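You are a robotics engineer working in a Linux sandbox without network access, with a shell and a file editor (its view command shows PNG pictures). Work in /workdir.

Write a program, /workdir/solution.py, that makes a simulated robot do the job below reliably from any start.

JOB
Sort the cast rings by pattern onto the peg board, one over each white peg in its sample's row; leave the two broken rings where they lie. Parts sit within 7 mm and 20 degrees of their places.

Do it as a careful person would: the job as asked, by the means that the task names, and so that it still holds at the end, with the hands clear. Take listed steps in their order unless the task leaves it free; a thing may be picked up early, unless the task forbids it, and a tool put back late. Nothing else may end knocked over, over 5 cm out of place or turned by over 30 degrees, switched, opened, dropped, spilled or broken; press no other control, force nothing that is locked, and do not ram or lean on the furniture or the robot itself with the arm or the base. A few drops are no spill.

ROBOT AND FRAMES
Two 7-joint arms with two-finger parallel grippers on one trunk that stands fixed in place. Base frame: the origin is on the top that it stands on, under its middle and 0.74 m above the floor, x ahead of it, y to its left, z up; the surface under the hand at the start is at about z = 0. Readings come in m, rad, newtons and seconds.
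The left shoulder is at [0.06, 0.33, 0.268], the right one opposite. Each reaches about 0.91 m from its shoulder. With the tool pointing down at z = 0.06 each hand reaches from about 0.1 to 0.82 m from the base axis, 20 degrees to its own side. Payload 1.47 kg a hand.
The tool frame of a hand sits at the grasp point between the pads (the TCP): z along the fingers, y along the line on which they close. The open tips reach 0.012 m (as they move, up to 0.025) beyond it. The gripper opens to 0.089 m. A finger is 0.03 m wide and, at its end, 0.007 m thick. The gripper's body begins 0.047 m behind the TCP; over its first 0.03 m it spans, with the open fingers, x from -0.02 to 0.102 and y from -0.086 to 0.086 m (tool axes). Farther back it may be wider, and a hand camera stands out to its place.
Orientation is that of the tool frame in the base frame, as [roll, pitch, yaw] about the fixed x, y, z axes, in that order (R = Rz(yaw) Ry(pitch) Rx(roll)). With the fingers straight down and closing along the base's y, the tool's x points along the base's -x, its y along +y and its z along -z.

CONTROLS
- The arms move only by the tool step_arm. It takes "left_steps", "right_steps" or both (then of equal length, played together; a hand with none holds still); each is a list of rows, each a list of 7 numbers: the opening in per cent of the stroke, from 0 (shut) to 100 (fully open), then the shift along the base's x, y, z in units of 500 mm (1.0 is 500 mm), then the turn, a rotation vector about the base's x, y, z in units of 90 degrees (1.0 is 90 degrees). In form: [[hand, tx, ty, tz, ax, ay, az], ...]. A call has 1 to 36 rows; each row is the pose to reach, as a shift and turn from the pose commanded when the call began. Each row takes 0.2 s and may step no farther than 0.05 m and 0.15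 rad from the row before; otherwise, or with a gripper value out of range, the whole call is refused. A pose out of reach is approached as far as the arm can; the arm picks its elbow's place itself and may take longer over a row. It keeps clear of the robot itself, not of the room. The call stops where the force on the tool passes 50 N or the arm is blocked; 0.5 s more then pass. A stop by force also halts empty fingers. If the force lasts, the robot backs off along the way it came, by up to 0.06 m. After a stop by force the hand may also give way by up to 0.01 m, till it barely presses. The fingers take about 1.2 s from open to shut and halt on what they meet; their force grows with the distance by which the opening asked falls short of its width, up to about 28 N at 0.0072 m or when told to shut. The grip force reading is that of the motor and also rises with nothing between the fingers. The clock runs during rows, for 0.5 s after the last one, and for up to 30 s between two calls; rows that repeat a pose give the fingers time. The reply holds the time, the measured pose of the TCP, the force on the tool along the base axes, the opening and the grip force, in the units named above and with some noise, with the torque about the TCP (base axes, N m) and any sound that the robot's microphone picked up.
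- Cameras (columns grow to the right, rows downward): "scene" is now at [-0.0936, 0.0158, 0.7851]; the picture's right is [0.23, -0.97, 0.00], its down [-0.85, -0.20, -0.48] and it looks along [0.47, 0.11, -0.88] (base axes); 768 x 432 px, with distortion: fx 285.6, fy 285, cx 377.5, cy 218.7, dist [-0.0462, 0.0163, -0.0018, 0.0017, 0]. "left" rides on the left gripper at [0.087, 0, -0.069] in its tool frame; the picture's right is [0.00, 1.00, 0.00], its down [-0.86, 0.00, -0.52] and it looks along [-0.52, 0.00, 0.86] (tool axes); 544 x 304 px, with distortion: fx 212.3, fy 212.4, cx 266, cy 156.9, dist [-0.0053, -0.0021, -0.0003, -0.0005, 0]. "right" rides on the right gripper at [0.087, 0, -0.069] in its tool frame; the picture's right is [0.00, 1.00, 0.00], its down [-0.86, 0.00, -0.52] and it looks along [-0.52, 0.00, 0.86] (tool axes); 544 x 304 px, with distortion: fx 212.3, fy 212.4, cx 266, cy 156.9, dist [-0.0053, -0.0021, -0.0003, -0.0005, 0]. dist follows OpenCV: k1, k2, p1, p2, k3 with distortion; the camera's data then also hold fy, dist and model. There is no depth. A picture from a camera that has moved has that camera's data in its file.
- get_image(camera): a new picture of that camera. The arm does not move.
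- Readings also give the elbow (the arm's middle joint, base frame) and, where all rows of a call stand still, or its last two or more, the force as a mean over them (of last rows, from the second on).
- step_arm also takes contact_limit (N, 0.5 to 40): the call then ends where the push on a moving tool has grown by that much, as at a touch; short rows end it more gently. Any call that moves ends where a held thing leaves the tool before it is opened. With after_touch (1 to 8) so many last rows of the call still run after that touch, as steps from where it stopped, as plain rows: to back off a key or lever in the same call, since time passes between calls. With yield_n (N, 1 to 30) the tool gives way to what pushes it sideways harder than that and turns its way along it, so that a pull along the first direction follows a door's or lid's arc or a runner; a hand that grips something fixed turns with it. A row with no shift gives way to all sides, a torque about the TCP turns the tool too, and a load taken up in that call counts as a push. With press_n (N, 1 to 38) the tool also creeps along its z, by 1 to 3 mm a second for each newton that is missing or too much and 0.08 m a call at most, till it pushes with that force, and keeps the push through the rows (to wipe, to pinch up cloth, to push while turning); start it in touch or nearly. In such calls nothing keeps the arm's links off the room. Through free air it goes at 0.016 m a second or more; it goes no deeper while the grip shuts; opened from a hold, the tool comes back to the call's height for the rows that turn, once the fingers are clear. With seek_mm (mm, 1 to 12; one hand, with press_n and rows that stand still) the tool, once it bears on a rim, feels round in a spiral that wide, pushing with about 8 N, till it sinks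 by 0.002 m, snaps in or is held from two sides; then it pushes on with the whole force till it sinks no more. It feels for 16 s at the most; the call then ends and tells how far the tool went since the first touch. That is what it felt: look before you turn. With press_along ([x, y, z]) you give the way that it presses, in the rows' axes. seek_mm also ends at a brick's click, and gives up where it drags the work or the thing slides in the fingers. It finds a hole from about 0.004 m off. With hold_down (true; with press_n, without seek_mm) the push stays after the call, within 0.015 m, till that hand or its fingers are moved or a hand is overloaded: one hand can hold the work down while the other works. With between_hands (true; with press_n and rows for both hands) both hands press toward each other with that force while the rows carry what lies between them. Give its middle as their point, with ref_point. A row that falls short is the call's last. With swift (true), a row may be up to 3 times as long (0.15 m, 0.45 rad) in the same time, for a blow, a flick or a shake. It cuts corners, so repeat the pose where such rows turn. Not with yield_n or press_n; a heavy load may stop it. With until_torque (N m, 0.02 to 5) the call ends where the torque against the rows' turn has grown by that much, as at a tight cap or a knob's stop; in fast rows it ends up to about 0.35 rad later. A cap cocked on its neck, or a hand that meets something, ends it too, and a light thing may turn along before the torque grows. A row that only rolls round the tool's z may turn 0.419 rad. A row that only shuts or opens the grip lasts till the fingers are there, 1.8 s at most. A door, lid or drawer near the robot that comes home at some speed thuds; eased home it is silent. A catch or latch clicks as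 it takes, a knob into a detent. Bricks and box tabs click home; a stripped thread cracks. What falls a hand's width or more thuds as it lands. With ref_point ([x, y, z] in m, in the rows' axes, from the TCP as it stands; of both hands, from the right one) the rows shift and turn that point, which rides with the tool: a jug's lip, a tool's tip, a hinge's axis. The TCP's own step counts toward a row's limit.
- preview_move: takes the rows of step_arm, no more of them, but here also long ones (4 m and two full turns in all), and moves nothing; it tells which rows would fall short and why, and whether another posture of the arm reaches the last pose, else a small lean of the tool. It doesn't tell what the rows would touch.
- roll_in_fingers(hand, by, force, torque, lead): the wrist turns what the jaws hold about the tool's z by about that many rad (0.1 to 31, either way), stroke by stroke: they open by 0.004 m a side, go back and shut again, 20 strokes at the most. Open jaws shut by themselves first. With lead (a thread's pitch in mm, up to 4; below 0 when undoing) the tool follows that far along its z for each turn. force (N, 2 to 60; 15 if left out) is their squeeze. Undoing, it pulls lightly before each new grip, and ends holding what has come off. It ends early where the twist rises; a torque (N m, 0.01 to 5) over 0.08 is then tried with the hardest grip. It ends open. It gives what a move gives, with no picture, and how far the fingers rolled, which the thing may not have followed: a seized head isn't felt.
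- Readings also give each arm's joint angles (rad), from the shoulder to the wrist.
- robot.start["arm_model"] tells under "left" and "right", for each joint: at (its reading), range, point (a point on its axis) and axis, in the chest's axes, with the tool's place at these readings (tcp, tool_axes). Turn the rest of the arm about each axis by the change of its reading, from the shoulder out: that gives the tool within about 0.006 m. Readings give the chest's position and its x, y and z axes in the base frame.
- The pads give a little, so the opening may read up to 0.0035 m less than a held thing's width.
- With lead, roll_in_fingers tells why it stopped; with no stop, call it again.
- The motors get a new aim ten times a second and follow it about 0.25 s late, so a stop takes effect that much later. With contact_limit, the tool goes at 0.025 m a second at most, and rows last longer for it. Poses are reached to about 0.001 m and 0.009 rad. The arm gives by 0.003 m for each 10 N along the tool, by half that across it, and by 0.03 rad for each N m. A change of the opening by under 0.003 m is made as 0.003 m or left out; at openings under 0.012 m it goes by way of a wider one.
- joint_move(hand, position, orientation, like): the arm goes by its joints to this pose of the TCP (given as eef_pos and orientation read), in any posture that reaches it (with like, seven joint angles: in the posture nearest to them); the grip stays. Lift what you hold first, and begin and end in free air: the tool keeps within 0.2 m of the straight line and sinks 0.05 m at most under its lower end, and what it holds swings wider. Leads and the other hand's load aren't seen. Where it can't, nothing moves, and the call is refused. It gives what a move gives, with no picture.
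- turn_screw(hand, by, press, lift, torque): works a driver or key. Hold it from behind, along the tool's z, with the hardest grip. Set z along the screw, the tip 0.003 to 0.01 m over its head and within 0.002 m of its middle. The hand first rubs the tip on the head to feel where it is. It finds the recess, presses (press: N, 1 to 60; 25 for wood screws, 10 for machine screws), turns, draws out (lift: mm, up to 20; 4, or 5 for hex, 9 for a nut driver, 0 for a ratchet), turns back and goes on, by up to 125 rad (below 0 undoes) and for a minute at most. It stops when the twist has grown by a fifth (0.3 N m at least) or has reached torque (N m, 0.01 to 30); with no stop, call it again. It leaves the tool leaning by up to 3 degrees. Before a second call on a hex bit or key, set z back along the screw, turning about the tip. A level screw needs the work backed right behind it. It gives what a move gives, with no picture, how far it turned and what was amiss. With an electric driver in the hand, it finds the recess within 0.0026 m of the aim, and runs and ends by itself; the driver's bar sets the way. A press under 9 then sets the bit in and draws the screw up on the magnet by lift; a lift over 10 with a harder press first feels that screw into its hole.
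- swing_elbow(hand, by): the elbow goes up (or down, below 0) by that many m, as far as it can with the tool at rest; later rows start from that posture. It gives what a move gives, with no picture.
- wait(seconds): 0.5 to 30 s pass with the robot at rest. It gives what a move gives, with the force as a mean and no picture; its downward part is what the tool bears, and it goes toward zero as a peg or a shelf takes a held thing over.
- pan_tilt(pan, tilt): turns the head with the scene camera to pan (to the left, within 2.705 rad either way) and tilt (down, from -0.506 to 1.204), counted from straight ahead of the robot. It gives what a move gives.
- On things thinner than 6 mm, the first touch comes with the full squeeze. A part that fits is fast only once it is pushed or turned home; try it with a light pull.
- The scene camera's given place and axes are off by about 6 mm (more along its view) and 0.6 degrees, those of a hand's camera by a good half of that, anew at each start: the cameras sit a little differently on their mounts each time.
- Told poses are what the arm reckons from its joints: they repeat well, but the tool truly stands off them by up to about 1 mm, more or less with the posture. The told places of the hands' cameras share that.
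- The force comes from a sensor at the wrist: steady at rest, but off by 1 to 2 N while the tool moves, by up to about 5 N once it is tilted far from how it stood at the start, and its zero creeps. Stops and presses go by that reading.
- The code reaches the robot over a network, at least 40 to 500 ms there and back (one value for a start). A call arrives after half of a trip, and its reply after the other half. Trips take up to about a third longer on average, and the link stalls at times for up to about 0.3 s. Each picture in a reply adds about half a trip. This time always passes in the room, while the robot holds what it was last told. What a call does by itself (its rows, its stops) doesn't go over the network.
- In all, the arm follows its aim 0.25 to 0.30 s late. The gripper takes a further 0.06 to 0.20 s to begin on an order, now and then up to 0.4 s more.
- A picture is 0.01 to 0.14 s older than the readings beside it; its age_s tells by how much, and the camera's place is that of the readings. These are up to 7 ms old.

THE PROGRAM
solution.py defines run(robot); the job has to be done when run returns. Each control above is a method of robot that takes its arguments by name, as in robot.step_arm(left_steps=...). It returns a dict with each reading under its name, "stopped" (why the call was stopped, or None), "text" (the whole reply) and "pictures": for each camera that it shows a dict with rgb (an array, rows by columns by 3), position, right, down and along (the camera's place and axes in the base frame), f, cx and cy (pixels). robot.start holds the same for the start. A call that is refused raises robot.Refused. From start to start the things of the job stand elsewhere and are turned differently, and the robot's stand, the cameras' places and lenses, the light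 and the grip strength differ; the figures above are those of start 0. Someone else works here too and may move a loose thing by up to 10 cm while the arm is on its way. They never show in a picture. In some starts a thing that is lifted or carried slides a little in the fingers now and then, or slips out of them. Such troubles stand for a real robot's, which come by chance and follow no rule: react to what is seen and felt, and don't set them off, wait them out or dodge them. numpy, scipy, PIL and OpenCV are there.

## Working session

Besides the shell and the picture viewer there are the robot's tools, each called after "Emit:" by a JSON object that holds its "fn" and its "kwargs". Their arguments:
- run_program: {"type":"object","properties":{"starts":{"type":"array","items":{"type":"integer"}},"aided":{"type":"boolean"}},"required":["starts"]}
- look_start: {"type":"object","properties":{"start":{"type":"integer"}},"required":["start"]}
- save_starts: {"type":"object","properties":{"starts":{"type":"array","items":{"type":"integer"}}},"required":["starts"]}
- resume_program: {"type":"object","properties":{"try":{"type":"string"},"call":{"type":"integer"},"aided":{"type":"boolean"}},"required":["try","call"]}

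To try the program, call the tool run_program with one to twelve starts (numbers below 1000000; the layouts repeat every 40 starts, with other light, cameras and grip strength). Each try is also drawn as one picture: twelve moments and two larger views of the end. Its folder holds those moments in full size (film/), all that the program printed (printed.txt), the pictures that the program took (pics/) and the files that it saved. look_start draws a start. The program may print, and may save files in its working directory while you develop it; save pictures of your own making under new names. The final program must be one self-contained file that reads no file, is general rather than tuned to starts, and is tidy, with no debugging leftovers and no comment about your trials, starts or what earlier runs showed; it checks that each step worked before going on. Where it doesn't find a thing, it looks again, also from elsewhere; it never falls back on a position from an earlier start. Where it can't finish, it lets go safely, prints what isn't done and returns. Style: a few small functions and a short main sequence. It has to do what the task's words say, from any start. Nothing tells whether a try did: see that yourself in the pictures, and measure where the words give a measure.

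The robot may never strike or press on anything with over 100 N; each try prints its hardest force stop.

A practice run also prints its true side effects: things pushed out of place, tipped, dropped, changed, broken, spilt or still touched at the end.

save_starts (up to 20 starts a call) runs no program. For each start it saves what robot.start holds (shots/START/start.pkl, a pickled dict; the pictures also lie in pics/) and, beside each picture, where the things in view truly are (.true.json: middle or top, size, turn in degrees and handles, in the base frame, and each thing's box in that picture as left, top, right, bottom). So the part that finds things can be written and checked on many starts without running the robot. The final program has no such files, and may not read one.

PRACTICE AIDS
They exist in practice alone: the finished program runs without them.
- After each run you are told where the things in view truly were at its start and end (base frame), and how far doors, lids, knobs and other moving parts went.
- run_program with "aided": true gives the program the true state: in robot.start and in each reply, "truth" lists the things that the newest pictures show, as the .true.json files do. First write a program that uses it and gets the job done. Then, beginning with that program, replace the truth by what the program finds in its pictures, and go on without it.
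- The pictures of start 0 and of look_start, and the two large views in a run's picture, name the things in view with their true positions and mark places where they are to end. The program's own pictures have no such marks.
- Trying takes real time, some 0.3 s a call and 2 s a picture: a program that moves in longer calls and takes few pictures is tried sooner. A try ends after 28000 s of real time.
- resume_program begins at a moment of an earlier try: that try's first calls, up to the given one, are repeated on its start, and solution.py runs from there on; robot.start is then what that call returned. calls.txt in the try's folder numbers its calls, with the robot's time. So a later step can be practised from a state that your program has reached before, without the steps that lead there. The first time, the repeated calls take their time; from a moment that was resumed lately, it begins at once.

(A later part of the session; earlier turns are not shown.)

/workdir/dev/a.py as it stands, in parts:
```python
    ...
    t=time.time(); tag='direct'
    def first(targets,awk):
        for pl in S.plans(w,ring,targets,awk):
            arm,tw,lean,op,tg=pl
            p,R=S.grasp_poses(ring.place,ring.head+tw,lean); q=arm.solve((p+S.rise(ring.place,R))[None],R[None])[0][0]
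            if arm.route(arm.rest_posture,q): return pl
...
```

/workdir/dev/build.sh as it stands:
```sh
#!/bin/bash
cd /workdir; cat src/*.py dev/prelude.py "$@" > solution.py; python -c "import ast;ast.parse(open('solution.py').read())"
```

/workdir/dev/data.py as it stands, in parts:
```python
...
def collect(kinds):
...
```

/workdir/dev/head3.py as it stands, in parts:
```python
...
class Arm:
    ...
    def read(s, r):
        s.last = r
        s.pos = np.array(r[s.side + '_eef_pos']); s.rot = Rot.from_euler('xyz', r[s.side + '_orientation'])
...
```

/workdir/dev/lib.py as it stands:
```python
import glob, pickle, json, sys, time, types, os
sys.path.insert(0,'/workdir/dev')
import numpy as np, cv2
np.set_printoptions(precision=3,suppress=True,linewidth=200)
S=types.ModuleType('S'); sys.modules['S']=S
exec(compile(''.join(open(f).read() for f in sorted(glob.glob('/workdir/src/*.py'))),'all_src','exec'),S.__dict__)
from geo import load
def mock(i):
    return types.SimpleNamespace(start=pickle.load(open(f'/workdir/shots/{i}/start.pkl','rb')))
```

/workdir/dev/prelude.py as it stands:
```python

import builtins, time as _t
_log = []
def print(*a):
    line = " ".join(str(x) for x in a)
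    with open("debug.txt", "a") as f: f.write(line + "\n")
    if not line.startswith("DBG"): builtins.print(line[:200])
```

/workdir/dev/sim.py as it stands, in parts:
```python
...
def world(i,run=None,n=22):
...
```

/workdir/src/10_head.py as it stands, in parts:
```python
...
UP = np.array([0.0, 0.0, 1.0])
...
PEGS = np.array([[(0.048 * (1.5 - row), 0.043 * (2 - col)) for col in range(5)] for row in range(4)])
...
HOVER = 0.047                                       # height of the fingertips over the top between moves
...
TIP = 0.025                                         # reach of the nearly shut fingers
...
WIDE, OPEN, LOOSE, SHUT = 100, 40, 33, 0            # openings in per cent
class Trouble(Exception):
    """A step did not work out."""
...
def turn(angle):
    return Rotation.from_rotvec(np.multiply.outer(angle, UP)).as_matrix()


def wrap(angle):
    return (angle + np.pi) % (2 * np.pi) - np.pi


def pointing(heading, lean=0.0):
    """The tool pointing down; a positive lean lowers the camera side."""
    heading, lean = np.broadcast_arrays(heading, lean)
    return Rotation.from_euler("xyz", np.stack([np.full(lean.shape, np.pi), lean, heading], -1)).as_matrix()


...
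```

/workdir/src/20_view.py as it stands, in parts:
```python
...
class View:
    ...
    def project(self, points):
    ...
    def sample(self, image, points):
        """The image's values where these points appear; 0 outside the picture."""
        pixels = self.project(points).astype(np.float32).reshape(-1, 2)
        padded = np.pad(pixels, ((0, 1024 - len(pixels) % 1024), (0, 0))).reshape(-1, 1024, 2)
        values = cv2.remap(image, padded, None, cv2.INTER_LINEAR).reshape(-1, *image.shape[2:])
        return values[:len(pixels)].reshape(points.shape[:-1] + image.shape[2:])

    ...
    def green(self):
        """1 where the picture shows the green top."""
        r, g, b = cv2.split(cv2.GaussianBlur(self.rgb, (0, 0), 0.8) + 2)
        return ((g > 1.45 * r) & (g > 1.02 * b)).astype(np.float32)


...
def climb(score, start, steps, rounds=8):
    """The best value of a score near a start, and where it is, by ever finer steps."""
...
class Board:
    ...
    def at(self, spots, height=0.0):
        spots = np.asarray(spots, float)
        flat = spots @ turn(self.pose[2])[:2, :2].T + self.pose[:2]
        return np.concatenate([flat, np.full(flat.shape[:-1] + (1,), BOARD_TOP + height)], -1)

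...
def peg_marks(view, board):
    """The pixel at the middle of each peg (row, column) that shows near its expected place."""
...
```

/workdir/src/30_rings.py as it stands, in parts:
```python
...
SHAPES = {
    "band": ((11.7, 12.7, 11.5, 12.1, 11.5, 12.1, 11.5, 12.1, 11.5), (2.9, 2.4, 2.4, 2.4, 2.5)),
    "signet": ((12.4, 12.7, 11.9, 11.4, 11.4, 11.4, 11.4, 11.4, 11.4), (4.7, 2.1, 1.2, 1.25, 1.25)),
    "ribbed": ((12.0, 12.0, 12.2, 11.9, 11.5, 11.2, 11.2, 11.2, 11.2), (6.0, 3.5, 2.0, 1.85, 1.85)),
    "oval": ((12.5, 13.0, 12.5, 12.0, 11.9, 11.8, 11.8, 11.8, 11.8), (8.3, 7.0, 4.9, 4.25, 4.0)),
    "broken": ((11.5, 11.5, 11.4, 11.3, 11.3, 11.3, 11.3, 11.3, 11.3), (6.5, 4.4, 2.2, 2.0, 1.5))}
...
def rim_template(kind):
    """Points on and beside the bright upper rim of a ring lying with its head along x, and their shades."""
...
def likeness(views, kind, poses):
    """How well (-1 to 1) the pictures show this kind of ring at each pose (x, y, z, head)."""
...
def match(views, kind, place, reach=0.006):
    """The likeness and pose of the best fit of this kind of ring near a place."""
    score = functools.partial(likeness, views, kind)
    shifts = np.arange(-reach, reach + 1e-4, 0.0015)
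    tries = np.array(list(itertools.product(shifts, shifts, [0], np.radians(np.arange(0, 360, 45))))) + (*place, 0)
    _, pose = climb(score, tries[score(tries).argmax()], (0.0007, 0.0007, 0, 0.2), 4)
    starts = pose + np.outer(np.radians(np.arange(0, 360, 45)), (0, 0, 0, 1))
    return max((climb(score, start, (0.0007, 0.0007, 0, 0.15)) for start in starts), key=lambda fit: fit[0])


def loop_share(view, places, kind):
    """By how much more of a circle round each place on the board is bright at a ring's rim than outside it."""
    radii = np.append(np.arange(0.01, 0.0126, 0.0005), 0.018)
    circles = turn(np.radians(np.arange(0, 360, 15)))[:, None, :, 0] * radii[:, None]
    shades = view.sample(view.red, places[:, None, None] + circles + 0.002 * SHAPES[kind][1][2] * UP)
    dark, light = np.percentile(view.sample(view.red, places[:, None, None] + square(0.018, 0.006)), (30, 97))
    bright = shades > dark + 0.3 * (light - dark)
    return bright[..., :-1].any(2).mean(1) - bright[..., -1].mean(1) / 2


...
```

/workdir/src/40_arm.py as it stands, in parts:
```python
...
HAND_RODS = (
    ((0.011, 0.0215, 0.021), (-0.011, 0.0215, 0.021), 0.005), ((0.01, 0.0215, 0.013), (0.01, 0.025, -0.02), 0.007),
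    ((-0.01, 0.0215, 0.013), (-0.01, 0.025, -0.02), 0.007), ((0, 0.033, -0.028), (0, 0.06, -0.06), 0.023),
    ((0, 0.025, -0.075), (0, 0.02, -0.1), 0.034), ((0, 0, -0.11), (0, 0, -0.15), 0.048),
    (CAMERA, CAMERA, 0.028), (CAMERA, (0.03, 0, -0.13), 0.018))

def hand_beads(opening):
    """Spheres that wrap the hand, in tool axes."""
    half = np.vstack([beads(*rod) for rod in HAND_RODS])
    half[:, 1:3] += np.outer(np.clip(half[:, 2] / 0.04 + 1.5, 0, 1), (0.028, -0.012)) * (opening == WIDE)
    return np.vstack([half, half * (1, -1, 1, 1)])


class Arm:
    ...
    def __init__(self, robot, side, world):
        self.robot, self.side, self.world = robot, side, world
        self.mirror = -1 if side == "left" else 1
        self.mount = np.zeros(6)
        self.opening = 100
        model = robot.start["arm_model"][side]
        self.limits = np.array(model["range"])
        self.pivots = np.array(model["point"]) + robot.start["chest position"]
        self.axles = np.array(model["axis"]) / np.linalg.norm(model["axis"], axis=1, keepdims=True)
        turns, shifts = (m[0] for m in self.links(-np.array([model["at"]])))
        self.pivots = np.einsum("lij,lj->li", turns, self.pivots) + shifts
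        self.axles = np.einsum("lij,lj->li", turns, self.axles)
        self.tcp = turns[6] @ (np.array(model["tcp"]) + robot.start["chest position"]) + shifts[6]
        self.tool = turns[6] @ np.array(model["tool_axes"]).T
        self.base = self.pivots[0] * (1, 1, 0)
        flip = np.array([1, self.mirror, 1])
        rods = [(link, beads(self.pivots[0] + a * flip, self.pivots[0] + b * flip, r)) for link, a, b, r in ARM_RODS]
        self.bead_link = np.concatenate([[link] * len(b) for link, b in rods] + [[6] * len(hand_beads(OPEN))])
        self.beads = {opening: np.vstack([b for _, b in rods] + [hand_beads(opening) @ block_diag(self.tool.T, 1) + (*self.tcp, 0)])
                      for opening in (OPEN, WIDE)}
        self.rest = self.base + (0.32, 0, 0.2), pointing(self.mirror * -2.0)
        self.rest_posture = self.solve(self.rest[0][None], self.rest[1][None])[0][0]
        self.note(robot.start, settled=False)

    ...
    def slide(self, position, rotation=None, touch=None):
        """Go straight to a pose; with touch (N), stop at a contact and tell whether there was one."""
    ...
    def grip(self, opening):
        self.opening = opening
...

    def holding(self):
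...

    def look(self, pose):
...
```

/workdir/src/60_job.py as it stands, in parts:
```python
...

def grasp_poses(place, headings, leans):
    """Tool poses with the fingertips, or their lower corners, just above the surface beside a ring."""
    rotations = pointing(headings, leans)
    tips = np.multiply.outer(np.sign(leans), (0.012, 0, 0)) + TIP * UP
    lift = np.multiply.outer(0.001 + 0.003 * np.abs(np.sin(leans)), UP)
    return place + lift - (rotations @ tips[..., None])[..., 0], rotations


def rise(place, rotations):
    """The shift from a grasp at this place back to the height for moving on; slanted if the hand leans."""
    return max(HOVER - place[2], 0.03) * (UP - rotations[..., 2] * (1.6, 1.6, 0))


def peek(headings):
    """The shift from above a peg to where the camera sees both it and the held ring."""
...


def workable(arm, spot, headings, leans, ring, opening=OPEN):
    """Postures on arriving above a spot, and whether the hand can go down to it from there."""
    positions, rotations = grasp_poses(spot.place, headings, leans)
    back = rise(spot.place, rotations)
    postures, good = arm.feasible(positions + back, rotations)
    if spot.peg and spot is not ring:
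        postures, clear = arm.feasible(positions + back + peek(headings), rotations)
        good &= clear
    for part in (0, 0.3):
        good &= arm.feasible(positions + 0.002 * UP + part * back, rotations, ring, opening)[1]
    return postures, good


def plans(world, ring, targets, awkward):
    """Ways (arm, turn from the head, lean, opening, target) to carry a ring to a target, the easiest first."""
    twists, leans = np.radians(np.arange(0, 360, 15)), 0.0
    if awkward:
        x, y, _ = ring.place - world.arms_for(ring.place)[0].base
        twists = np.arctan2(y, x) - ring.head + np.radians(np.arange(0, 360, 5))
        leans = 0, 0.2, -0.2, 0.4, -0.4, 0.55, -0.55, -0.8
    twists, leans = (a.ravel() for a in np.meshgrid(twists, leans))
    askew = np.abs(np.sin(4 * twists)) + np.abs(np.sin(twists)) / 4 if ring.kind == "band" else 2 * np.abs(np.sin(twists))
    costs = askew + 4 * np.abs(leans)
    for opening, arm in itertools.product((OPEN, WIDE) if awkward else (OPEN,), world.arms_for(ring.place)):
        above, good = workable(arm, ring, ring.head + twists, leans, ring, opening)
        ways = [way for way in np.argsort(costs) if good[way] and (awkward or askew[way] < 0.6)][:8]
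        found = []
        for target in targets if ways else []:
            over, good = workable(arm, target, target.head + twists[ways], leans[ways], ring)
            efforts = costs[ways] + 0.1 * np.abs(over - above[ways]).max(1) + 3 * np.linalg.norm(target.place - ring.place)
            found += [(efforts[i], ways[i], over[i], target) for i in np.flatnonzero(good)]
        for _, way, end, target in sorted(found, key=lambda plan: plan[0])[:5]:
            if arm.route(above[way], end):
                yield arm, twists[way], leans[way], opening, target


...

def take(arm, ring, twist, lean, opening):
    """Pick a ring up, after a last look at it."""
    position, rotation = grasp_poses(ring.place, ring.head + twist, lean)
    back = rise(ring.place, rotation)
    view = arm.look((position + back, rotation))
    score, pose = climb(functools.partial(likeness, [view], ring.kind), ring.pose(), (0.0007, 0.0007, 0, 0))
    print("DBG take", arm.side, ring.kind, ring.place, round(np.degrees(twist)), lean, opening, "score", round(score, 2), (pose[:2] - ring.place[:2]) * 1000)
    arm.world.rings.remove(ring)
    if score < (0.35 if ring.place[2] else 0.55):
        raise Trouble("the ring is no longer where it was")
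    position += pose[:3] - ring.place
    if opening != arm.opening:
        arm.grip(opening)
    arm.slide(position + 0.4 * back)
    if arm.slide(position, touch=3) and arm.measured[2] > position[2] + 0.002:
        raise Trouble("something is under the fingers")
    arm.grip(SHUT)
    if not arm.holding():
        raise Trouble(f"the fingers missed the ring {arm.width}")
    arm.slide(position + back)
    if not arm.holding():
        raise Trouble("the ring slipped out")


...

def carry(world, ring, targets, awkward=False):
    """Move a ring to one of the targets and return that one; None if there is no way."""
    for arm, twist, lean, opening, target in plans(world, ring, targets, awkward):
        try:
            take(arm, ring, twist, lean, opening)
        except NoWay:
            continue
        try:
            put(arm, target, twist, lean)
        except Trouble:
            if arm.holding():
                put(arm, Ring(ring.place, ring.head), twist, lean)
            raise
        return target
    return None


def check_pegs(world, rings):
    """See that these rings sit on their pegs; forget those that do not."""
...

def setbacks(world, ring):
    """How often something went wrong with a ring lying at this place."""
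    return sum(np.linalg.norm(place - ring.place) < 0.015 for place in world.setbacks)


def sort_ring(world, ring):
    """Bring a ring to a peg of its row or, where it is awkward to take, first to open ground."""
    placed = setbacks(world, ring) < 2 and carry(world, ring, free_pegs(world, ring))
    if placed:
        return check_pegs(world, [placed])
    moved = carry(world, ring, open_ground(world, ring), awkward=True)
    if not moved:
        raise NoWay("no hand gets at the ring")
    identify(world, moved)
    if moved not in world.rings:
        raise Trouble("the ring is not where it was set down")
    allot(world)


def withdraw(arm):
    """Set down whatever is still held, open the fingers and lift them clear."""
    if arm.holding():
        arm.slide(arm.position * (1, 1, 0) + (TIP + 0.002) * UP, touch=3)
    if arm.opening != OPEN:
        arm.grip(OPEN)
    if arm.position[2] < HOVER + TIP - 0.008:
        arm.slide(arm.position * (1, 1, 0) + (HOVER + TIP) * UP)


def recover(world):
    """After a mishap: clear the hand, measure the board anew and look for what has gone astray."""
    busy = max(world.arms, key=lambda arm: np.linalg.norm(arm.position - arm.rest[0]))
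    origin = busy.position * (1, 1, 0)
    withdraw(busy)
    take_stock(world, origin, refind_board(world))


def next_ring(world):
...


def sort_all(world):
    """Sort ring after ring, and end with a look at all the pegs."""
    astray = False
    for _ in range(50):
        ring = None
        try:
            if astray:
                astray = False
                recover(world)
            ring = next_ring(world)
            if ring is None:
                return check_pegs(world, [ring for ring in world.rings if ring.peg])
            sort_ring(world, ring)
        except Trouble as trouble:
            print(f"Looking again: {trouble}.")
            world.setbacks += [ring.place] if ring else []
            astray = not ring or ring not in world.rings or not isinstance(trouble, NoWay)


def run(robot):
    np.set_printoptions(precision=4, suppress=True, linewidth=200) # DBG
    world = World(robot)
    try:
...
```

View /tmp/m.png

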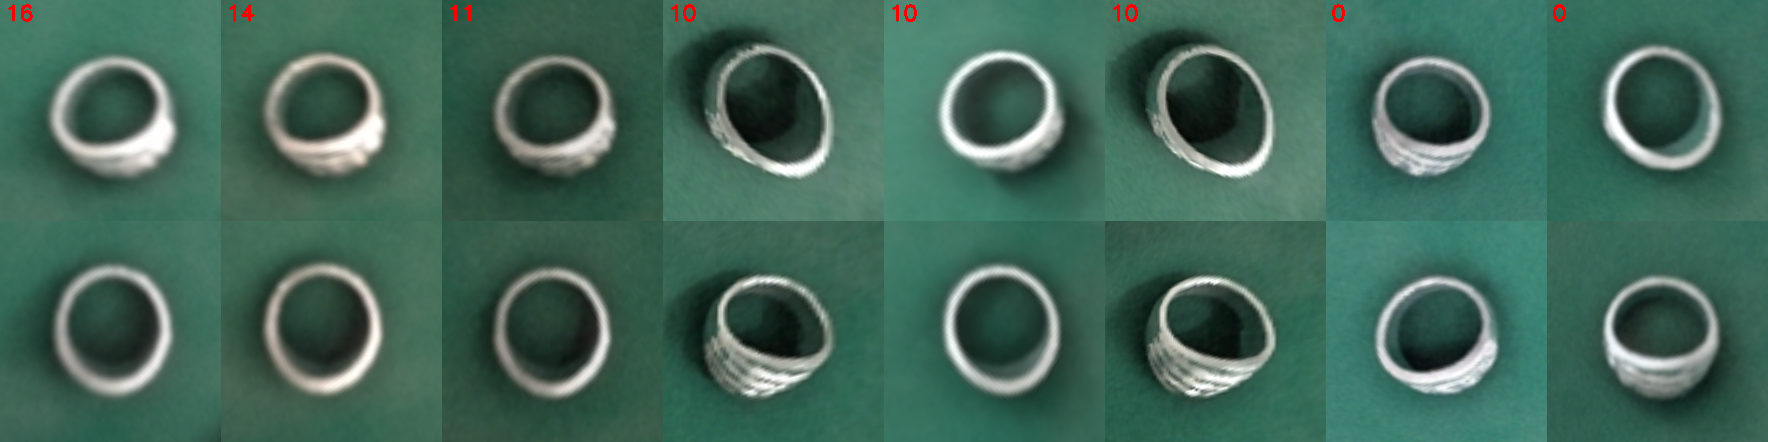

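```bash
cd /workdir && cat > dev/b.py <<'E'
from data import *
import functools
from scipy.spatial.transform import Rotation
D=collect(['ribbed'])
def template(outer,half,lo=-1.5,outside=1.5,hole=9.45,soft=1.2):
    angle,radius=(a.ravel() for a in np.meshgrid(np.radians(np.arange(-180,180,7.5)),np.arange(7,16,0.6)))
    x,y=radius*np.cos(angle),radius*np.sin(angle)
    o,z=(np.interp(np.abs(angle),np.linspace(0,np.pi,len(t)),t) for t in (outer,half))
    inside=np.minimum(radius-hole,o-radius); near=(radius-hole>lo)&(radius-o<outside)
    tilt=Rotation.from_euler('y',np.arctan((half[-1]-half[0])/22))
    P=tilt.apply(np.column_stack([x,y,z]))+(0,0,(half[0]+half[-1])/2); sh=np.clip(0.5+inside[near]/soft,0,1)
    return P[near]/1000,(sh-sh.mean())/sh.std()
def like(views,T,mode,poses):
    P,sh=T; P=P@S.turn(-poses[:,3])+poses[:,None,:3]
    seen=np.array([v.sample(v.red,P) for v in views]); z=(seen-seen.mean(2,keepdims=True))/(seen.std(2,keepdims=True)+1)
    if mode=='min': z=z.min(0); return z@sh/len(sh)/(z.std(1)+0.01)
    return (z@sh).mean(0)/len(sh)
def test(name,T,mode):
    r=[];sc=[]
    for run,kind,pose,views in D:
        s,p=S.climb(functools.partial(like,views,T,mode),pose+(0,0,0,0.1*(-1)**len(r)),(0.0007,0.0007,0,0.15),9); r.append(np.degrees(S.wrap(p[3]-pose[3]))); sc.append(s)
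    r=np.array(r); print(name,mode,'mean %.1f sd %.1f max %.1f score %.3f'%(r.mean(),r.std(),np.abs(r).max(),np.mean(sc)),flush=True)
o,h=S.SHAPES['ribbed']
if __name__=='__main__':
  for mode in ('min','mean'):
    test('base',template(o,h),mode)
    test('inner',template(o,h,outside=-0.6),mode)
    test('inner2',template(o,h,lo=-2.4,outside=0),mode)
    for hh in ((6,5.0,3.5,2.3,1.9,1.85,1.85,1.85,1.85),(6,5.6,4.2,2.8,2.0,1.85,1.85,1.85,1.85),(5.5,4.5,3.2,2.4,1.9,1.85,1.85,1.85,1.85)): test(str(hh),template(o,hh),mode)
E
python dev/b.py
```

```text
base min mean 1.2 sd 4.9 max 14.8 score 0.914
inner min mean 1.3 sd 6.4 max 17.9 score 0.933
inner2 min mean 1.3 sd 5.5 max 17.2 score 0.933
(6, 5.0, 3.5, 2.3, 1.9, 1.85, 1.85, 1.85, 1.85) min mean 1.3 sd 5.5 max 16.5 score 0.914
(6, 5.6, 4.2, 2.8, 2.0, 1.85, 1.85, 1.85, 1.85) min mean 0.6 sd 4.2 max 13.5 score 0.912
(5.5, 4.5, 3.2, 2.4, 1.9, 1.85, 1.85, 1.85, 1.85) min mean 1.7 sd 6.4 max 24.6 score 0.901
base mean mean 0.2 sd 3.0 max 11.8 score 0.843
inner mean mean 0.3 sd 5.2 max 15.7 score 0.910
inner2 mean mean 0.1 sd 5.0 max 17.0 score 0.907
(6, 5.0, 3.5, 2.3, 1.9, 1.85, 1.85, 1.85, 1.85) mean mean 0.1 sd 3.1 max 11.1 score 0.843
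(6, 5.6, 4.2, 2.8, 2.0, 1.85, 1.85, 1.85, 1.85) mean mean -0.4 sd 2.8 max 6.5 score 0.837
(5.5, 4.5, 3.2, 2.4, 1.9, 1.85, 1.85, 1.85, 1.85) mean mean 1.1 sd 4.3 max 14.0 score 0.829
```

```bash
cd /workdir && cat > dev/c.py <<'E'
from data import *
D=collect(S.KINDS); print(len(D))
def refine(views,kind,p): return S.climb(lambda poses: sum(S.likeness([v],kind,poses) for v in views),p,(0.0004,0.0004,0,0.1))[1]
for tag in (0,1):
  if tag: S.SHAPES['ribbed']=(S.SHAPES['ribbed'][0],(6,5.6,4.2,2.8,2.0,1.85,1.85,1.85,1.85)); S.rim_template.cache_clear()
  for kind in S.KINDS:
    if tag and kind not in('ribbed','signet'): continue
    r=[];mg=[]
    for run,k,pose,views in D:
        if k!=kind: continue
        s,p=S.match(views,kind,pose[:3]); q=refine(views,kind,p)
        if kind in('ribbed','signet'): mg.append(s-S.match(views,'signet' if kind=='ribbed' else 'ribbed',pose[:3])[0])
        r.append([np.degrees(S.wrap(x[3]-pose[3])) for x in (p,q)]+[np.linalg.norm(x[:2]-pose[:2])*1000 for x in (p,q)])
    r=np.array(r); print(tag,kind,len(r),'rms',np.sqrt((r**2).mean(0)).round(2),'max',np.abs(r).max(0).round(1),'margin',np.sort(mg)[:5].round(2),flush=True)
E
python dev/c.py
```

```text
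205
0 band 61 rms [5.85 5.66 1.13 1.13] max [45.2 43.8  2.1  2. ] margin []
0 signet 65 rms [2.03 1.57 1.65 1.65] max [5.5 5.5 2.7 2.8] margin [0.1  0.1  0.1  0.11 0.11]
0 ribbed 62 rms [5.13 2.92 1.12 1.13] max [15.9  8.7  2.3  2.2] margin [-0.07 -0.05  0.05  0.05  0.06]
0 oval 17 rms [2.13 1.12 1.15 1.16] max [5.2 2.3 1.8 1.8] margin []
1 signet 65 rms [2.03 1.57 1.65 1.65] max [5.5 5.5 2.7 2.8] margin [0.13 0.14 0.14 0.14 0.14]
1 ribbed 62 rms [4.08 2.83 1.11 1.12] max [12.9  6.2  2.3  2.2] margin [-0.07 -0.05  0.04  0.04  0.05]
```

```bash
cd /workdir && python - <<'E'
def sub(p,pairs):
    s=open(p).read()
    for a,b in pairs:
        assert a in s,(p,a)
        s=s.replace(a,b)
    open(p,'w').write(s)
sub('src/30_rings.py',[("(6.0, 3.5, 2.0, 1.85, 1.85)","(6.0, 5.6, 4.2, 2.8, 2.0, 1.85, 1.85, 1.85, 1.85)"),
('''    return max((climb(score, start, (0.0007, 0.0007, 0, 0.15)) for start in starts), key=lambda fit: fit[0])
''','''    best, pose = max((climb(score, start, (0.0007, 0.0007, 0, 0.15)) for start in starts), key=lambda fit: fit[0])
    return best, climb(lambda poses: sum(likeness([view], kind, poses) for view in views), pose, (0.0004, 0.0004, 0, 0.1))[1]
'''),
("circles + 0.002 * SHAPES[kind][1][2] * UP)","circles + 0.002 * np.median(SHAPES[kind][1]) * UP)")])
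sub('src/40_arm.py',[
('''    ((0.011, 0.0215, 0.021), (-0.011, 0.0215, 0.021), 0.005), ((0.01, 0.0215, 0.013), (0.01, 0.025, -0.02), 0.007),
    ((-0.01, 0.0215, 0.013), (-0.01, 0.025, -0.02), 0.007), ((0, 0.033, -0.028), (0, 0.06, -0.06), 0.023),
''','''    ((0.011, 0.0215, 0.021), (-0.011, 0.0215, 0.021), 0.005), ((0.01, 0.0215, 0.013), (0.01, 0.025, -0.02), 0.007),
    ((-0.01, 0.0215, 0.013), (-0.01, 0.025, -0.02), 0.007), ((0.004, 0.0275, 0.011), (-0.004, 0.0275, 0.011), 0.005),
    ((0, 0.025, 0.006), (0, 0.027, -0.01), 0.008), ((0, 0.033, -0.028), (0, 0.06, -0.06), 0.023),
'''),
('''    half[:, 1:3] += np.outer(np.clip(half[:, 2] / 0.04 + 1.5, 0, 1), (0.028, -0.012)) * (opening == WIDE)
''','''    half[:, 1:3] += np.outer(np.clip(half[:, 2] / 0.04 + 1.5, 0, 1), (0.028, -0.012)) * (opening - OPEN) / (WIDE - OPEN)
'''),
("for opening in (OPEN, WIDE)}","for opening in (LOOSE, OPEN, WIDE)}")])
s=open('src/60_job.py').read()
def cut(a,b): return s[s.index(a):s.index(b)]
sub('src/60_job.py',[
(cut('def grasp_poses','def rise'),'''def grasp_poses(place, headings, leans):
    """Tool poses with the fingertips just above the surface beside a ring; a leaning hand takes it at their lower corners."""
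    rotations, side = pointing(headings, leans), np.sign(leans)
    corners = (rotations @ (np.multiply.outer(side, (0.015, 0, 0)) + TIP * UP)[..., None])[..., 0]
    beyond = side * 0.002 / np.tan(2 * np.abs(leans) + 1e-6)
    return place + pointing(headings)[..., 0] * beyond[..., None] + 0.0007 * UP - corners, rotations


'''),
("over, good = workable(arm, target, target.head + twists[ways], leans[ways], ring)","over, good = workable(arm, target, target.head + twists[ways], leans[ways], ring, LOOSE)"),
("def workable(arm, spot, headings, leans, ring, opening=OPEN):","def workable(arm, spot, headings, leans, ring, opening):"),
("    costs = askew + 4 * np.abs(leans)\n","    tried = setbacks(world, ring)\n    costs = askew + 4 * np.abs(leans) + np.random.default_rng(tried).uniform(0, tried, len(twists))\n"),
(cut('def take(','def carry'),'''def last_look(view, ring, lean):
    """See that a ring still lies at its place, and give the shift to where it shows best."""
    score, pose = climb(functools.partial(likeness, [view], ring.kind), ring.pose(), (0.0007, 0.0007, 0, 0))
    rim = rim_template(ring.kind)[0] @ turn(-ring.head) + ring.place
    bare = view.sample(view.green(), rim).mean()
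    print("DBG last look", round(score, 2), (pose[:2] - ring.place[:2]) * 1000, round(bare, 2))
    plain = lean <= 0 and not ring.place[2]             # neither seen edge-on nor among pegs
    if bare > 0.85 or plain and score < 0.55:
        raise Trouble("the ring is no longer where it was")
    return (pose[:3] - ring.place) * (score > 0.85)


def take(arm, ring, twist, lean, opening):
    """Pick a ring up."""
    position, rotation = grasp_poses(ring.place, ring.head + twist, lean)
    back = rise(ring.place, rotation)
    view = arm.look((position + back, rotation))
    print("DBG take", arm.side, ring.kind, ring.place, round(np.degrees(twist)), lean, opening)
    arm.world.rings.remove(ring)
    position += last_look(view, ring, lean)
    if opening != arm.opening:
        arm.grip(opening)
    arm.slide(position + 0.4 * back)
    if arm.slide(position, touch=3) and arm.measured[2] > position[2] + 0.002:
        raise Trouble("something is under the fingers")
    arm.grip(SHUT)
    if not arm.holding():
        print("DBG width", arm.width)
        raise Trouble("the fingers missed the ring")
    arm.slide(position + back)
    if not arm.holding():
        raise Trouble("the ring slipped out")


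def aim(arm, target, twist):
    """The shift that brings the held ring over its peg, from a look at that peg and its neighbours."""
    position, rotation = grasp_poses(target.place, target.head + twist, 0.0)
    view = arm.look((position + rise(target.place, rotation) + peek(target.head + twist), rotation))
    marks, pegs = peg_marks(view, arm.world.board), arm.world.board.at(PEGS, 0.0085)
    taken = [ring.peg for ring in arm.world.rings]
    nearest = sorted(marks, key=lambda peg: (peg in taken, np.linalg.norm(pegs[peg] - target.place)))[:3]
    shifts = [least_squares(lambda xy: view.project(pegs[peg] + (*xy, 0)) - marks[peg], np.zeros(2)).x for peg in nearest]
    print("DBG aim", target.peg, nearest, np.ravel(shifts) * 1000, "w", arm.width)
    if not shifts or np.linalg.norm(np.median(shifts, 0)) > 0.005:
        raise Trouble("the peg is not where it was")
    return np.append(np.median(shifts, 0), 0)


def lower(arm, position):
    """Go down to a position, from wherever each touch has guided the hand; gives the height that is left."""
    for _ in range(4):
        if not arm.holding() or not arm.slide(position, touch=3) or arm.measured[2] < position[2] + 0.003:
            break
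        position = np.append(arm.measured[:2], position[2])
    return arm.measured[2] - position[2]


def put(arm, target, twist, lean):
    """Carry the held ring to its target, lower it, let go and rise."""
    if target.peg:
        target.place = target.place + aim(arm, target, twist)
    position, rotation = grasp_poses(target.place, target.head + twist, lean)
    back = rise(target.place, rotation)
    (arm.slide if target.peg else arm.travel)(position + back, rotation)
    left = lower(arm, position)
    print("DBG put", target.kind, (arm.measured - position) * 1000)
    if not arm.holding():
        raise Trouble("the ring slipped out")
    if left > 0.014:
        arm.slide(position + back)
        raise Trouble("the ring met something on its way down")
    arm.grip(LOOSE)
    arm.slide(position + back)
    arm.grip(OPEN)
    arm.world.rings.append(target)


'''),
(cut('def withdraw','def recover'),'''def withdraw(arm):
    """Set down whatever is still held, open the fingers and lift them clear."""
    if arm.holding():
        lower(arm, arm.position * (1, 1, 0) + TIP * UP)
    if arm.opening != OPEN:
        arm.grip(OPEN)
    way, short = rise(np.zeros(3), arm.rotation), HOVER + TIP - arm.position[2]
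    if short > 0.008:
        with contextlib.suppress(Trouble):
            arm.slide(arm.position + way * short / way[2])


'''),
(cut('def sort_all','def run'),'''def sort_all(world):
    """Sort ring after ring, and end with a look at all the pegs."""
    astray = 0                                          # mishaps since the place was last in order
    for _ in range(60):
        ring = None
        try:
            if astray:
                recover(world)
            ring = next_ring(world)
            if ring is None:
                return check_pegs(world, [ring for ring in world.rings if ring.peg])
            astray = 0
            sort_ring(world, ring)
        except Trouble as trouble:
            if astray >= 3:
                raise
            print(f"Looking again: {trouble}.")
            world.setbacks += [ring.place] if ring else []
            astray += not (ring in world.rings and isinstance(trouble, NoWay))


''')])
s=open('src/60_job.py').read()
a=s.index('def setbacks'); b=s.index('def sort_ring'); sb=s[a:b]; s=s[:a]+s[b:]
s=s.replace('def plans(',sb+'def plans(')
open('src/60_job.py','w').write(s)
E
sed -i 's/def first(targets,awk):/def first(targets,awk):/' dev/a.py; python - <<'E'
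import sys; sys.path.insert(0,'/workdir/dev')
from lib import *
for l in (0,0.2,-0.2,0.4,0.55,-0.55,-0.8):
    p,R=S.grasp_poses(np.zeros(3),0.0,l); print(l,p*1000,((R@np.array([[0.015,0,0.025],[-0.015,0,0.025]]).T).T+p).ravel()*1000)
print(S.grasp_poses(np.zeros(3),np.array([0,1.0]),np.array([0,0.4]))[0], S.grasp_poses(np.zeros(3),np.array([0,1.0]),0.0)[0])
E
timeout 550 python dev/a.py 019_start4 019_start14 019_start9 | grep -v DBG
```

```text
0 [ 0.   0.  25.7] [ 15.    0.    0.7 -15.    0.    0.7]
0.2 [-5.004  0.    28.182] [  4.73    0.      0.7   -24.672   0.      6.66 ]
-0.2 [ 5.004  0.    28.182] [24.672  0.     6.66  -4.73   0.     0.7  ]
0.4 [-2.138  0.    29.568] [  1.942   0.      0.7   -25.689   0.     12.383]
0.55 [ 1.297  0.    29.853] [  1.018   0.      0.7   -24.558   0.     16.381]
-0.55 [-1.297  0.    29.853] [24.558  0.    16.381 -1.018  0.     0.7  ]
-0.8 [-7.425  0.    28.878] [20.96   0.    22.221  0.058  0.     0.7  ]
[[ 0.     0.     0.026]
 [-0.001 -0.002  0.03 ]] [[ 0.     0.     0.026]
 [-0.     0.     0.026]]
== 019_start4 22
0 reloc band [0.078 0.207 0.   ] left -233 0.55 40 [0.27 0.21 0.  ] [True] 3.3
0 reloc signet [ 0.154 -0.311  0.   ] right 413 0.55 100 [ 0.36 -0.3   0.  ] [False, False, True, True] 2.4
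0 reloc ribbed [ 0.101 -0.195  0.   ] right 24 -0.55 40 [ 0.12 -0.09  0.  ] [True] 2.4
0 reloc oval [ 0.154 -0.217  0.   ] right 538 0.4 40 [ 0.12 -0.09  0.  ] [True] 2.2
0 reloc band [0.143 0.397 0.   ] left 101 0.55 100 [0.3  0.36 0.  ] [False, True, True, True] 3.9
0 reloc oval [0.132 0.185 0.   ] left 13 0.4 40 [0.27 0.21 0.  ] [True] 2.1
NONE band [0.142 0.398 0.   ] [False, True, True, True]
== 019_start14 22
0 reloc band [0.176 0.392 0.   ] left 178 -0.8 40 [0.3  0.36 0.  ] [False, True, True, True] 0.9
0 reloc band [0.477 0.229 0.   ] left 222 -0.8 40 [0.42 0.24 0.  ] [True] 1.3
0 reloc signet [ 0.169 -0.333  0.   ] right 358 0.55 40 [ 0.3 -0.3  0. ] [True] 0.8
0 reloc ribbed [ 0.103 -0.254  0.   ] left 201 0.55 100 [ 0.33 -0.21  0.  ] [False, False, True, True] 3.3
0 reloc oval [ 0.138 -0.178  0.   ] right 180 0.4 40 [ 0.3  -0.21  0.  ] [True] 1.5
0 reloc oval [0.194 0.306 0.   ] left 11 0.55 40 [0.3 0.3 0. ] [True] 1.4
== 019_start9 22
0 reloc band [0.044 0.219 0.   ] left -225 0.55 40 [0.3  0.24 0.  ] [True] 1.3
0 reloc band [0.456 0.248 0.   ] left 424 -0.8 40 [0.42 0.27 0.  ] [True] 1.7
0 reloc signet [0.12  0.195 0.   ] left 359 -0.55 40 [0.12 0.06 0.  ] [True] 1.5
0 reloc signet [ 0.128 -0.217  0.   ] right 182 -0.55 40 [ 0.12 -0.09  0.  ] [True] 1.7
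0 reloc ribbed [ 0.17 -0.37  0.  ] right -172 0.55 40 [ 0.33 -0.36  0.  ] [True] 1.8
0 reloc oval [0.179 0.333 0.   ] left 31 0.55 40 [0.3  0.33 0.  ] [True] 1.7
```

```bash
cd /workdir && sed -i 's/^extra=.*/extra={}/' dev/a.py && dev/build.sh
```

```text
(no output)
```

Emit:
{"fn": "run_program", "kwargs": {"starts": [44,46,49,54]}}

```text
start 44: the program ran to its end; ended at 254 s after 157 calls; force stops 0; side effects: none; picture: runs/021_start44/film.png
truly, at the start (base frame, m): cast band ring middle [0.394, 0.354, 0.003], turned -21.0 degrees; cast band ring middle [0.078, 0.207, 0.003], turned 166.0 degrees; cast band ring middle [0.329, 0.227, 0.003], turned 17.0 degrees; cast band ring middle [0.429, 0.301, 0.003], turned -154.0 degrees; cast signet ring middle [0.14, 0.109, 0.003], turned 179.0 degrees; cast signet ring middle [0.353, -0.354, 0.003], turned 98.0 degrees; cast signet ring middle [0.154, -0.311, 0.003], turned -52.0 degrees; cast signet ring middle [0.397, -0.286, 0.003], turned -67.0 degrees; cast signet ring middle [0.286, 0.291, 0.003], turned -120.0 degrees; cast ribbed ring middle [0.235, 0.188, 0.004], turned 18.0 degrees; cast ribbed ring middle [0.304, -0.215, 0.004], turned 139.0 degrees; cast ribbed ring middle [0.379, 0.195, 0.004], turned -130.0 degrees; cast ribbed ring middle [0.101, -0.195, 0.004], turned 159.0 degrees; cast ribbed ring middle [0.32, -0.276, 0.004], turned -44.0 degrees; cast oval ring middle [0.154, -0.217, 0.006], turned -153.0 degrees; cast oval ring middle [0.367, -0.215, 0.006], turned -171.0 degrees
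truly, at the end (base frame, m): cast band ring middle [0.394, 0.354, 0.003], turned -21.0 degrees; cast band ring middle [0.142, 0.398, 0.003], turned -81.0 degrees; cast band ring middle [0.078, 0.207, 0.003], turned 166.0 degrees; cast band ring middle [0.329, 0.227, 0.003], turned 17.0 degrees; cast band ring middle [0.429, 0.301, 0.003], turned -154.0 degrees; cast signet ring middle [0.14, 0.109, 0.003], turned 179.0 degrees; cast signet ring middle [0.353, -0.354, 0.003], turned 98.0 degrees; cast signet ring middle [0.154, -0.311, 0.003], turned -52.0 degrees; cast signet ring middle [0.397, -0.286, 0.003], turned -67.0 degrees; cast ribbed ring middle [0.235, 0.188, 0.004], turned 18.0 degrees; cast ribbed ring middle [0.304, -0.215, 0.004], turned 139.0 degrees; cast ribbed ring middle [0.379, 0.195, 0.004], turned -130.0 degrees; cast ribbed ring middle [0.101, -0.195, 0.004], turned 159.0 degrees; cast ribbed ring middle [0.32, -0.276, 0.004], turned -44.0 degrees; cast oval ring middle [0.154, -0.217, 0.006], turned -153.0 degrees; cast oval ring middle [0.367, -0.215, 0.006], turned -171.0 degrees
Stopped: stopped (left hand): the arm was blocked (upper arm on something outside); the commanded pose is now the measured one.
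band: 0 of 5 rings on their pegs - not done
signet: 0 of 5 rings on their pegs - not done
ribbed: 0 of 5 rings on their pegs - not done
oval: 0 of 5 rings on their pegs - not done

start 46: the program ran to its end; ended at 1112 s after 673 calls; force stops 0; side effects: none; picture: runs/021_start46/film.png
truly, at the start (base frame, m): cast band ring middle [0.417, 0.287, 0.003], turned 20.0 degrees; cast band ring middle [0.042, 0.168, 0.003], turned 136.0 degrees; cast band ring middle [0.085, 0.114, 0.003], turned 47.0 degrees; cast band ring middle [0.377, 0.222, 0.003], turned 7.0 degrees; cast band ring middle [0.532, 0.194, 0.003], turned 67.0 degrees; cast signet ring middle [0.149, 0.112, 0.003], turned -133.0 degrees; cast signet ring middle [0.364, -0.375, 0.003], turned 100.0 degrees; cast signet ring middle [0.204, -0.402, 0.003], turned -67.0 degrees; cast signet ring middle [0.428, -0.37, 0.003], turned -103.0 degrees; cast signet ring middle [0.26, 0.221, 0.003], turned -166.0 degrees; cast ribbed ring middle [0.295, 0.132, 0.004], turned 24.0 degrees; cast ribbed ring middle [0.348, -0.251, 0.004], turned 118.0 degrees; cast ribbed ring middle [0.398, 0.13, 0.004], turned -131.0 degrees; cast ribbed ring middle [0.378, -0.302, 0.004], turned -46.0 degrees; cast oval ring middle [0.134, -0.225, 0.006], turned -137.0 degrees; cast oval ring middle [0.413, -0.255, 0.006], turned 175.0 degrees
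truly, at the end (base frame, m): cast band ring middle [0.402, -0.058, 0.017], turned -179.0 degrees; cast band ring middle [0.402, -0.102, 0.017], turned -179.0 degrees; cast band ring middle [0.402, -0.145, 0.017], turned -179.0 degrees; cast band ring middle [0.402, -0.016, 0.017], turned 180.0 degrees; cast band ring middle [0.402, -0.187, 0.017], turned 180.0 degrees; cast signet ring middle [0.35, -0.06, 0.017], turned -179.0 degrees; cast signet ring middle [0.352, -0.189, 0.017], turned -180.0 degrees; cast signet ring middle [0.351, -0.104, 0.017], turned -179.0 degrees; cast signet ring middle [0.352, -0.147, 0.017], turned -180.0 degrees; cast signet ring middle [0.352, -0.016, 0.017], turned -179.0 degrees; cast ribbed ring middle [0.304, -0.018, 0.018], turned -179.0 degrees; cast ribbed ring middle [0.304, -0.189, 0.018], turned -179.0 degrees; cast ribbed ring middle [0.304, -0.058, 0.018], turned -178.0 degrees; cast ribbed ring middle [0.305, -0.104, 0.018], turned 179.0 degrees; cast ribbed ring middle [0.303, -0.146, 0.018], turned -175.0 degrees; cast oval ring middle [0.259, -0.103, 0.02], turned -171.0 degrees
Looking again: something is under the fingers.
Looking again: something is under the fingers.
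band: 5 of 5 rings on their pegs
signet: 5 of 5 rings on their pegs
ribbed: 5 of 5 rings on their pegs
oval: 5 of 5 rings on their pegs

start 49: the program ran to its end; ended at 2030 s after 1138 calls; force stops 0; side effects: none; picture: runs/021_start49/film.png
truly, at the start (base frame, m): cast band ring middle [0.268, 0.333, 0.003], turned 9.0 degrees; cast band ring middle [0.21, 0.253, 0.003], turned -161.0 degrees; cast band ring middle [0.044, 0.219, 0.003], turned 147.0 degrees; cast band ring middle [0.367, 0.288, 0.003], turned 74.0 degrees; cast band ring middle [0.456, 0.248, 0.003], turned -141.0 degrees; cast signet ring middle [0.12, 0.195, 0.003], turned -175.0 degrees; cast signet ring middle [0.395, -0.329, 0.003], turned 101.0 degrees; cast signet ring middle [0.128, -0.217, 0.003], turned 2.0 degrees; cast signet ring middle [0.387, -0.284, 0.003], turned -88.0 degrees; cast signet ring middle [0.369, 0.195, 0.003], turned -128.0 degrees; cast ribbed ring middle [0.142, 0.114, 0.004], turned 46.0 degrees; cast ribbed ring middle [0.322, -0.213, 0.004], turned 128.0 degrees; cast ribbed ring middle [0.267, 0.184, 0.004], turned -105.0 degrees; cast ribbed ring middle [0.17, -0.37, 0.004], turned 162.0 degrees; cast ribbed ring middle [0.339, -0.271, 0.004], turned -36.0 degrees; cast oval ring middle [0.141, -0.161, 0.006], turned -150.0 degrees
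truly, at the end (base frame, m): cast band ring middle [0.352, -0.096, 0.017], turned 180.0 degrees; cast band ring middle [0.35, 0.033, 0.017], turned -179.0 degrees; cast band ring middle [0.3, 0.241, 0.003], turned 105.0 degrees; cast band ring middle [0.354, -0.009, 0.017], turned 179.0 degrees; cast band ring middle [0.352, -0.052, 0.017], turned -177.0 degrees; cast signet ring middle [0.302, -0.01, 0.017], turned 180.0 degrees; cast signet ring middle [0.304, -0.096, 0.017], turned 180.0 degrees; cast signet ring middle [0.303, -0.053, 0.017], turned 180.0 degrees; cast signet ring middle [0.303, -0.139, 0.017], turned -180.0 degrees; cast signet ring middle [0.304, 0.033, 0.017], turned -180.0 degrees; cast ribbed ring middle [0.256, -0.052, 0.018], turned 179.0 degrees; cast ribbed ring middle [0.255, -0.138, 0.018], turned 178.0 degrees; cast ribbed ring middle [0.256, 0.036, 0.018], turned -176.0 degrees; cast ribbed ring middle [0.329, -0.24, 0.004], turned 176.0 degrees; cast ribbed ring middle [0.255, -0.095, 0.018], turned 178.0 degrees; cast oval ring middle [0.141, -0.161, 0.006], turned -150.0 degrees
Looking again: the ring met something on its way down.
band: 4 of 5 rings on their pegs - not done
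signet: 5 of 5 rings on their pegs
ribbed: 4 of 5 rings on their pegs - not done
oval: 0 of 5 rings on their pegs - not done

start 54: the program ran to its end; ended at 1282 s after 714 calls; force stops 0; side effects: none; picture: runs/021_start54/film.png
truly, at the start (base frame, m): cast band ring middle [0.317, 0.33, 0.003], turned 80.0 degrees; cast band ring middle [0.176, 0.392, 0.003], turned -40.0 degrees; cast band ring middle [0.126, 0.15, 0.003], turned -31.0 degrees; cast band ring middle [0.361, 0.259, 0.003], turned 100.0 degrees; cast band ring middle [0.477, 0.229, 0.003], turned 64.0 degrees; cast signet ring middle [0.068, 0.093, 0.003], turned -170.0 degrees; cast signet ring middle [0.323, -0.304, 0.003], turned 78.0 degrees; cast signet ring middle [0.169, -0.333, 0.003], turned -10.0 degrees; cast signet ring middle [0.394, -0.285, 0.003], turned -32.0 degrees; cast signet ring middle [0.237, 0.251, 0.003], turned -147.0 degrees; cast ribbed ring middle [0.12, 0.095, 0.004], turned 49.0 degrees; cast ribbed ring middle [0.298, -0.201, 0.004], turned 138.0 degrees; cast ribbed ring middle [0.34, 0.194, 0.004], turned -149.0 degrees; cast ribbed ring middle [0.103, -0.254, 0.004], turned -140.0 degrees; cast ribbed ring middle [0.336, -0.253, 0.004], turned -37.0 degrees; cast oval ring middle [0.138, -0.178, 0.006], turned -102.0 degrees
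truly, at the end (base frame, m): cast band ring middle [0.353, -0.01, 0.017], turned -180.0 degrees; cast band ring middle [0.353, -0.136, 0.017], turned 180.0 degrees; cast band ring middle [0.353, -0.051, 0.017], turned 180.0 degrees; cast band ring middle [0.352, 0.033, 0.017], turned -179.0 degrees; cast band ring middle [0.353, -0.095, 0.017], turned 180.0 degrees; cast signet ring middle [0.3, -0.053, 0.017], turned 177.0 degrees; cast signet ring middle [0.301, -0.138, 0.017], turned -180.0 degrees; cast signet ring middle [0.301, -0.009, 0.017], turned -177.0 degrees; cast signet ring middle [0.301, -0.094, 0.017], turned -179.0 degrees; cast signet ring middle [0.301, 0.032, 0.017], turned -180.0 degrees; cast ribbed ring middle [0.256, -0.008, 0.018], turned -176.0 degrees; cast ribbed ring middle [0.253, -0.138, 0.018], turned 176.0 degrees; cast ribbed ring middle [0.255, 0.035, 0.018], turned -179.0 degrees; cast ribbed ring middle [0.253, -0.052, 0.018], turned -179.0 degrees; cast ribbed ring middle [0.254, -0.095, 0.018], turned -178.0 degrees; cast oval ring middle [0.206, -0.096, 0.02], turned -179.0 degrees
band: 5 of 5 rings on their pegs
signet: 5 of 5 rings on their pegs
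ribbed: 5 of 5 rings on their pegs
oval: 5 of 5 rings on their pegs
```

```bash
cd /workdir; echo == 44; grep -v -E "DBG (seated|put|card|scene board|aim)" runs/021_start44/debug.txt | cut -c1-170 | tail -12; tail -4 runs/021_start44/calls.txt; echo == 46;  grep -B4 -E "Looking" runs/021_start46/debug.txt | cut -c1-170; echo == 49; grep -B9 -A3 -E "Looking" runs/021_start49/debug.txt | cut -c1-170; grep "DBG take" runs/021_start49/debug.txt | awk '{print $3,$4,$5,$6,$7,$(NF-2),$(NF-1)}' | tail -42 | cut -c1-60 | paste - - 
```

```text
== 44
DBG identify [0.2958 0.1793 0.    ] oval 0.93 broken 0.24 [0.2948 0.1788 0.     5.2213]
DBG identify [0.2849 0.2871 0.    ] signet 0.94 ribbed 0.27 [0.2867 0.2914 0.     4.1737]
DBG identify [0.2356 0.1881 0.    ] ribbed 0.96 band 0.08 [0.2342 0.1871 0.     0.2479]
DBG identify [0.1411 0.3966 0.    ] band 0.97 ribbed 0.06 [0.1415 0.3973 0.     4.8716]
DBG identify [0.1296 0.1852 0.    ] oval 0.94 broken 0.28 [0.1308 0.1853 0.     3.9548]
DBG posture off [ 1.798 -0.735  0.005  2.979  0.003  1.244 -0.899] [ 1.9842 -0.7624  0.      2.9285  0.01    1.4754  0.0172]
DBG swing stop [0.0265 0.1878 0.1099] 0.036
Stopped: stopped (left hand): the arm was blocked (upper arm on something outside); the commanded pose is now the measured one.
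band: 0 of 5 rings on their pegs - not done
signet: 0 of 5 rings on their pegs - not done
ribbed: 0 of 5 rings on their pegs - not done
oval: 0 of 5 rings on their pegs - not done
154 241.5 s get_image
155 248.9 s joint_move
156 249.0 s get_image
157 253.5 s joint_move
== 46
DBG seated (0, 1) 1.0
DBG take left band [0.5325 0.194  0.    ] 7 0.2 40
DBG last look 0.94 [ 0.3173 -0.3271] 0.15
DBG stop stopped in row 4 (left hand): the force on the tool changed by as much as was asked; the c [0.5331 0.1933 0.0414] 0.036
Looking again: something is under the fingers.
--
DBG seated (3, 2) 0.98
DBG take left band [0.5321 0.1942 0.    ] -325 0.2 40
DBG last look 0.94 [ 0.4563 -0.3901] 0.16
DBG stop stopped in row 7 (left hand): the force on the tool changed by as much as was asked; the c [0.5331 0.1908 0.035 ] 0.0352
Looking again: something is under the fingers.
== 49
DBG last look 0.95 [-0.2798 -0.4779] 0.08
DBG aim (0, 2) [(0, 3), (0, 4), (0, 1)] [-1.7823 -1.9612 -1.8332 -2.709  -1.4098 -0.3908] w 0.0228
DBG stop stopped in row 9 (left hand): the force on the tool changed by as much as was asked; the c [ 0.3502 -0.0547  0.0546] 0.0228
DBG stop stopped in row 2 (left hand): the force on the tool changed by as much as was asked; the c [ 0.3505 -0.0546  0.054 ] 0.0228
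DBG stop stopped in row 2 (left hand): the force on the tool changed by as much as was asked; the c [ 0.3507 -0.0547  0.0539] 0.0228
DBG stop stopped in row 2 (left hand): the force on the tool changed by as much as was asked; the c [ 0.3508 -0.0547  0.0538] 0.0228
DBG put band [ 0.7336  0.166  14.1   ]
DBG stop stopped in row 16 (left hand): the force on the tool changed by as much as was asked; the  [0.3008 0.2396 0.0259] 0.0228
DBG put None [ 0.0424 -0.7572  0.2   ]
Looking again: the ring met something on its way down.
DBG scene board [ 0.2798 -0.053   0.0008]
DBG board [ 0.2798 -0.0528  0.0016] mount [] misfit 0.24860575034433907 [10, 10, 8, 12, 15, 15]
DBG walls 0.625 0.525 580990
right ribbed [ 0.1699 -0.3704 -168 0.55	right ribbed [0.1412 0.1127 0. 0 0.0
right ribbed [ 0.3295 -0.3597 16 0.0	right ribbed [ 0.3607 -0.3294 -178 0.0
right ribbed [ 0.3887 -0.3016 -178 0.0	right ribbed [ 0.3598 -0.3305 -180 0.0
right ribbed [ 0.3875 -0.3609 -179 0.0	right ribbed [ 0.3598 -0.3307 -179 0.0
right ribbed [ 0.3896 -0.3606 -182 0.0	right ribbed [ 0.3598 -0.3304 -179 0.0
right ribbed [ 0.3891 -0.3605 -180 0.0	right ribbed [ 0.3596 -0.3304 -182 0.0
right ribbed [ 0.3886 -0.3603 -180 0.0	right ribbed [ 0.3596 -0.3302 -181 0.0
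right ribbed [ 0.3298 -0.2997 -179 0.0	right ribbed [ 0.3591 -0.3306 -178 0.0
right ribbed [ 0.3291 -0.2996 -179 0.0	right ribbed [ 0.3594 -0.3304 -182 0.0
right ribbed [ 0.3298 -0.2995 -178 0.0	right ribbed [ 0.3595 -0.2704 -179 0.0
right ribbed [ 0.3896 -0.3001 -181 0.0	right ribbed [ 0.3596 -0.3305 -182 0.0
right ribbed [ 0.3294 -0.2999 -178 0.0	right ribbed [ 0.3591 -0.3306 -182 0.0
right ribbed [ 0.3294 -0.2999 -178 0.0	right ribbed [ 0.3598 -0.3305 -182 0.0
right ribbed [ 0.3295 -0.2995 -181 0.0	right ribbed [ 0.3592 -0.2702 182 0.0
right ribbed [ 0.3297 -0.2995 -181 0.0	right ribbed [ 0.3595 -0.3302 -182 0.0
right ribbed [ 0.3286 -0.2995 -177 0.0	right ribbed [ 0.3597 -0.3301 -180 0.0
right ribbed [ 0.3295 -0.2995 180 0.0	right ribbed [ 0.3597 -0.2703 178 0.0
right ribbed [ 0.3894 -0.3004 180 0.0	right ribbed [ 0.3594 -0.3304 -181 0.0
right ribbed [ 0.3294 -0.2995 179 0.0	right ribbed [ 0.3593 -0.3304 -178 0.0
right ribbed [ 0.3303 -0.2997 180 0.0	right ribbed [ 0.3593 -0.3301 -182 0.0
right ribbed [ 0.329 -0.2993 -175 0.0	right ribbed [ 0.3586 -0.2701 180 0.0
```

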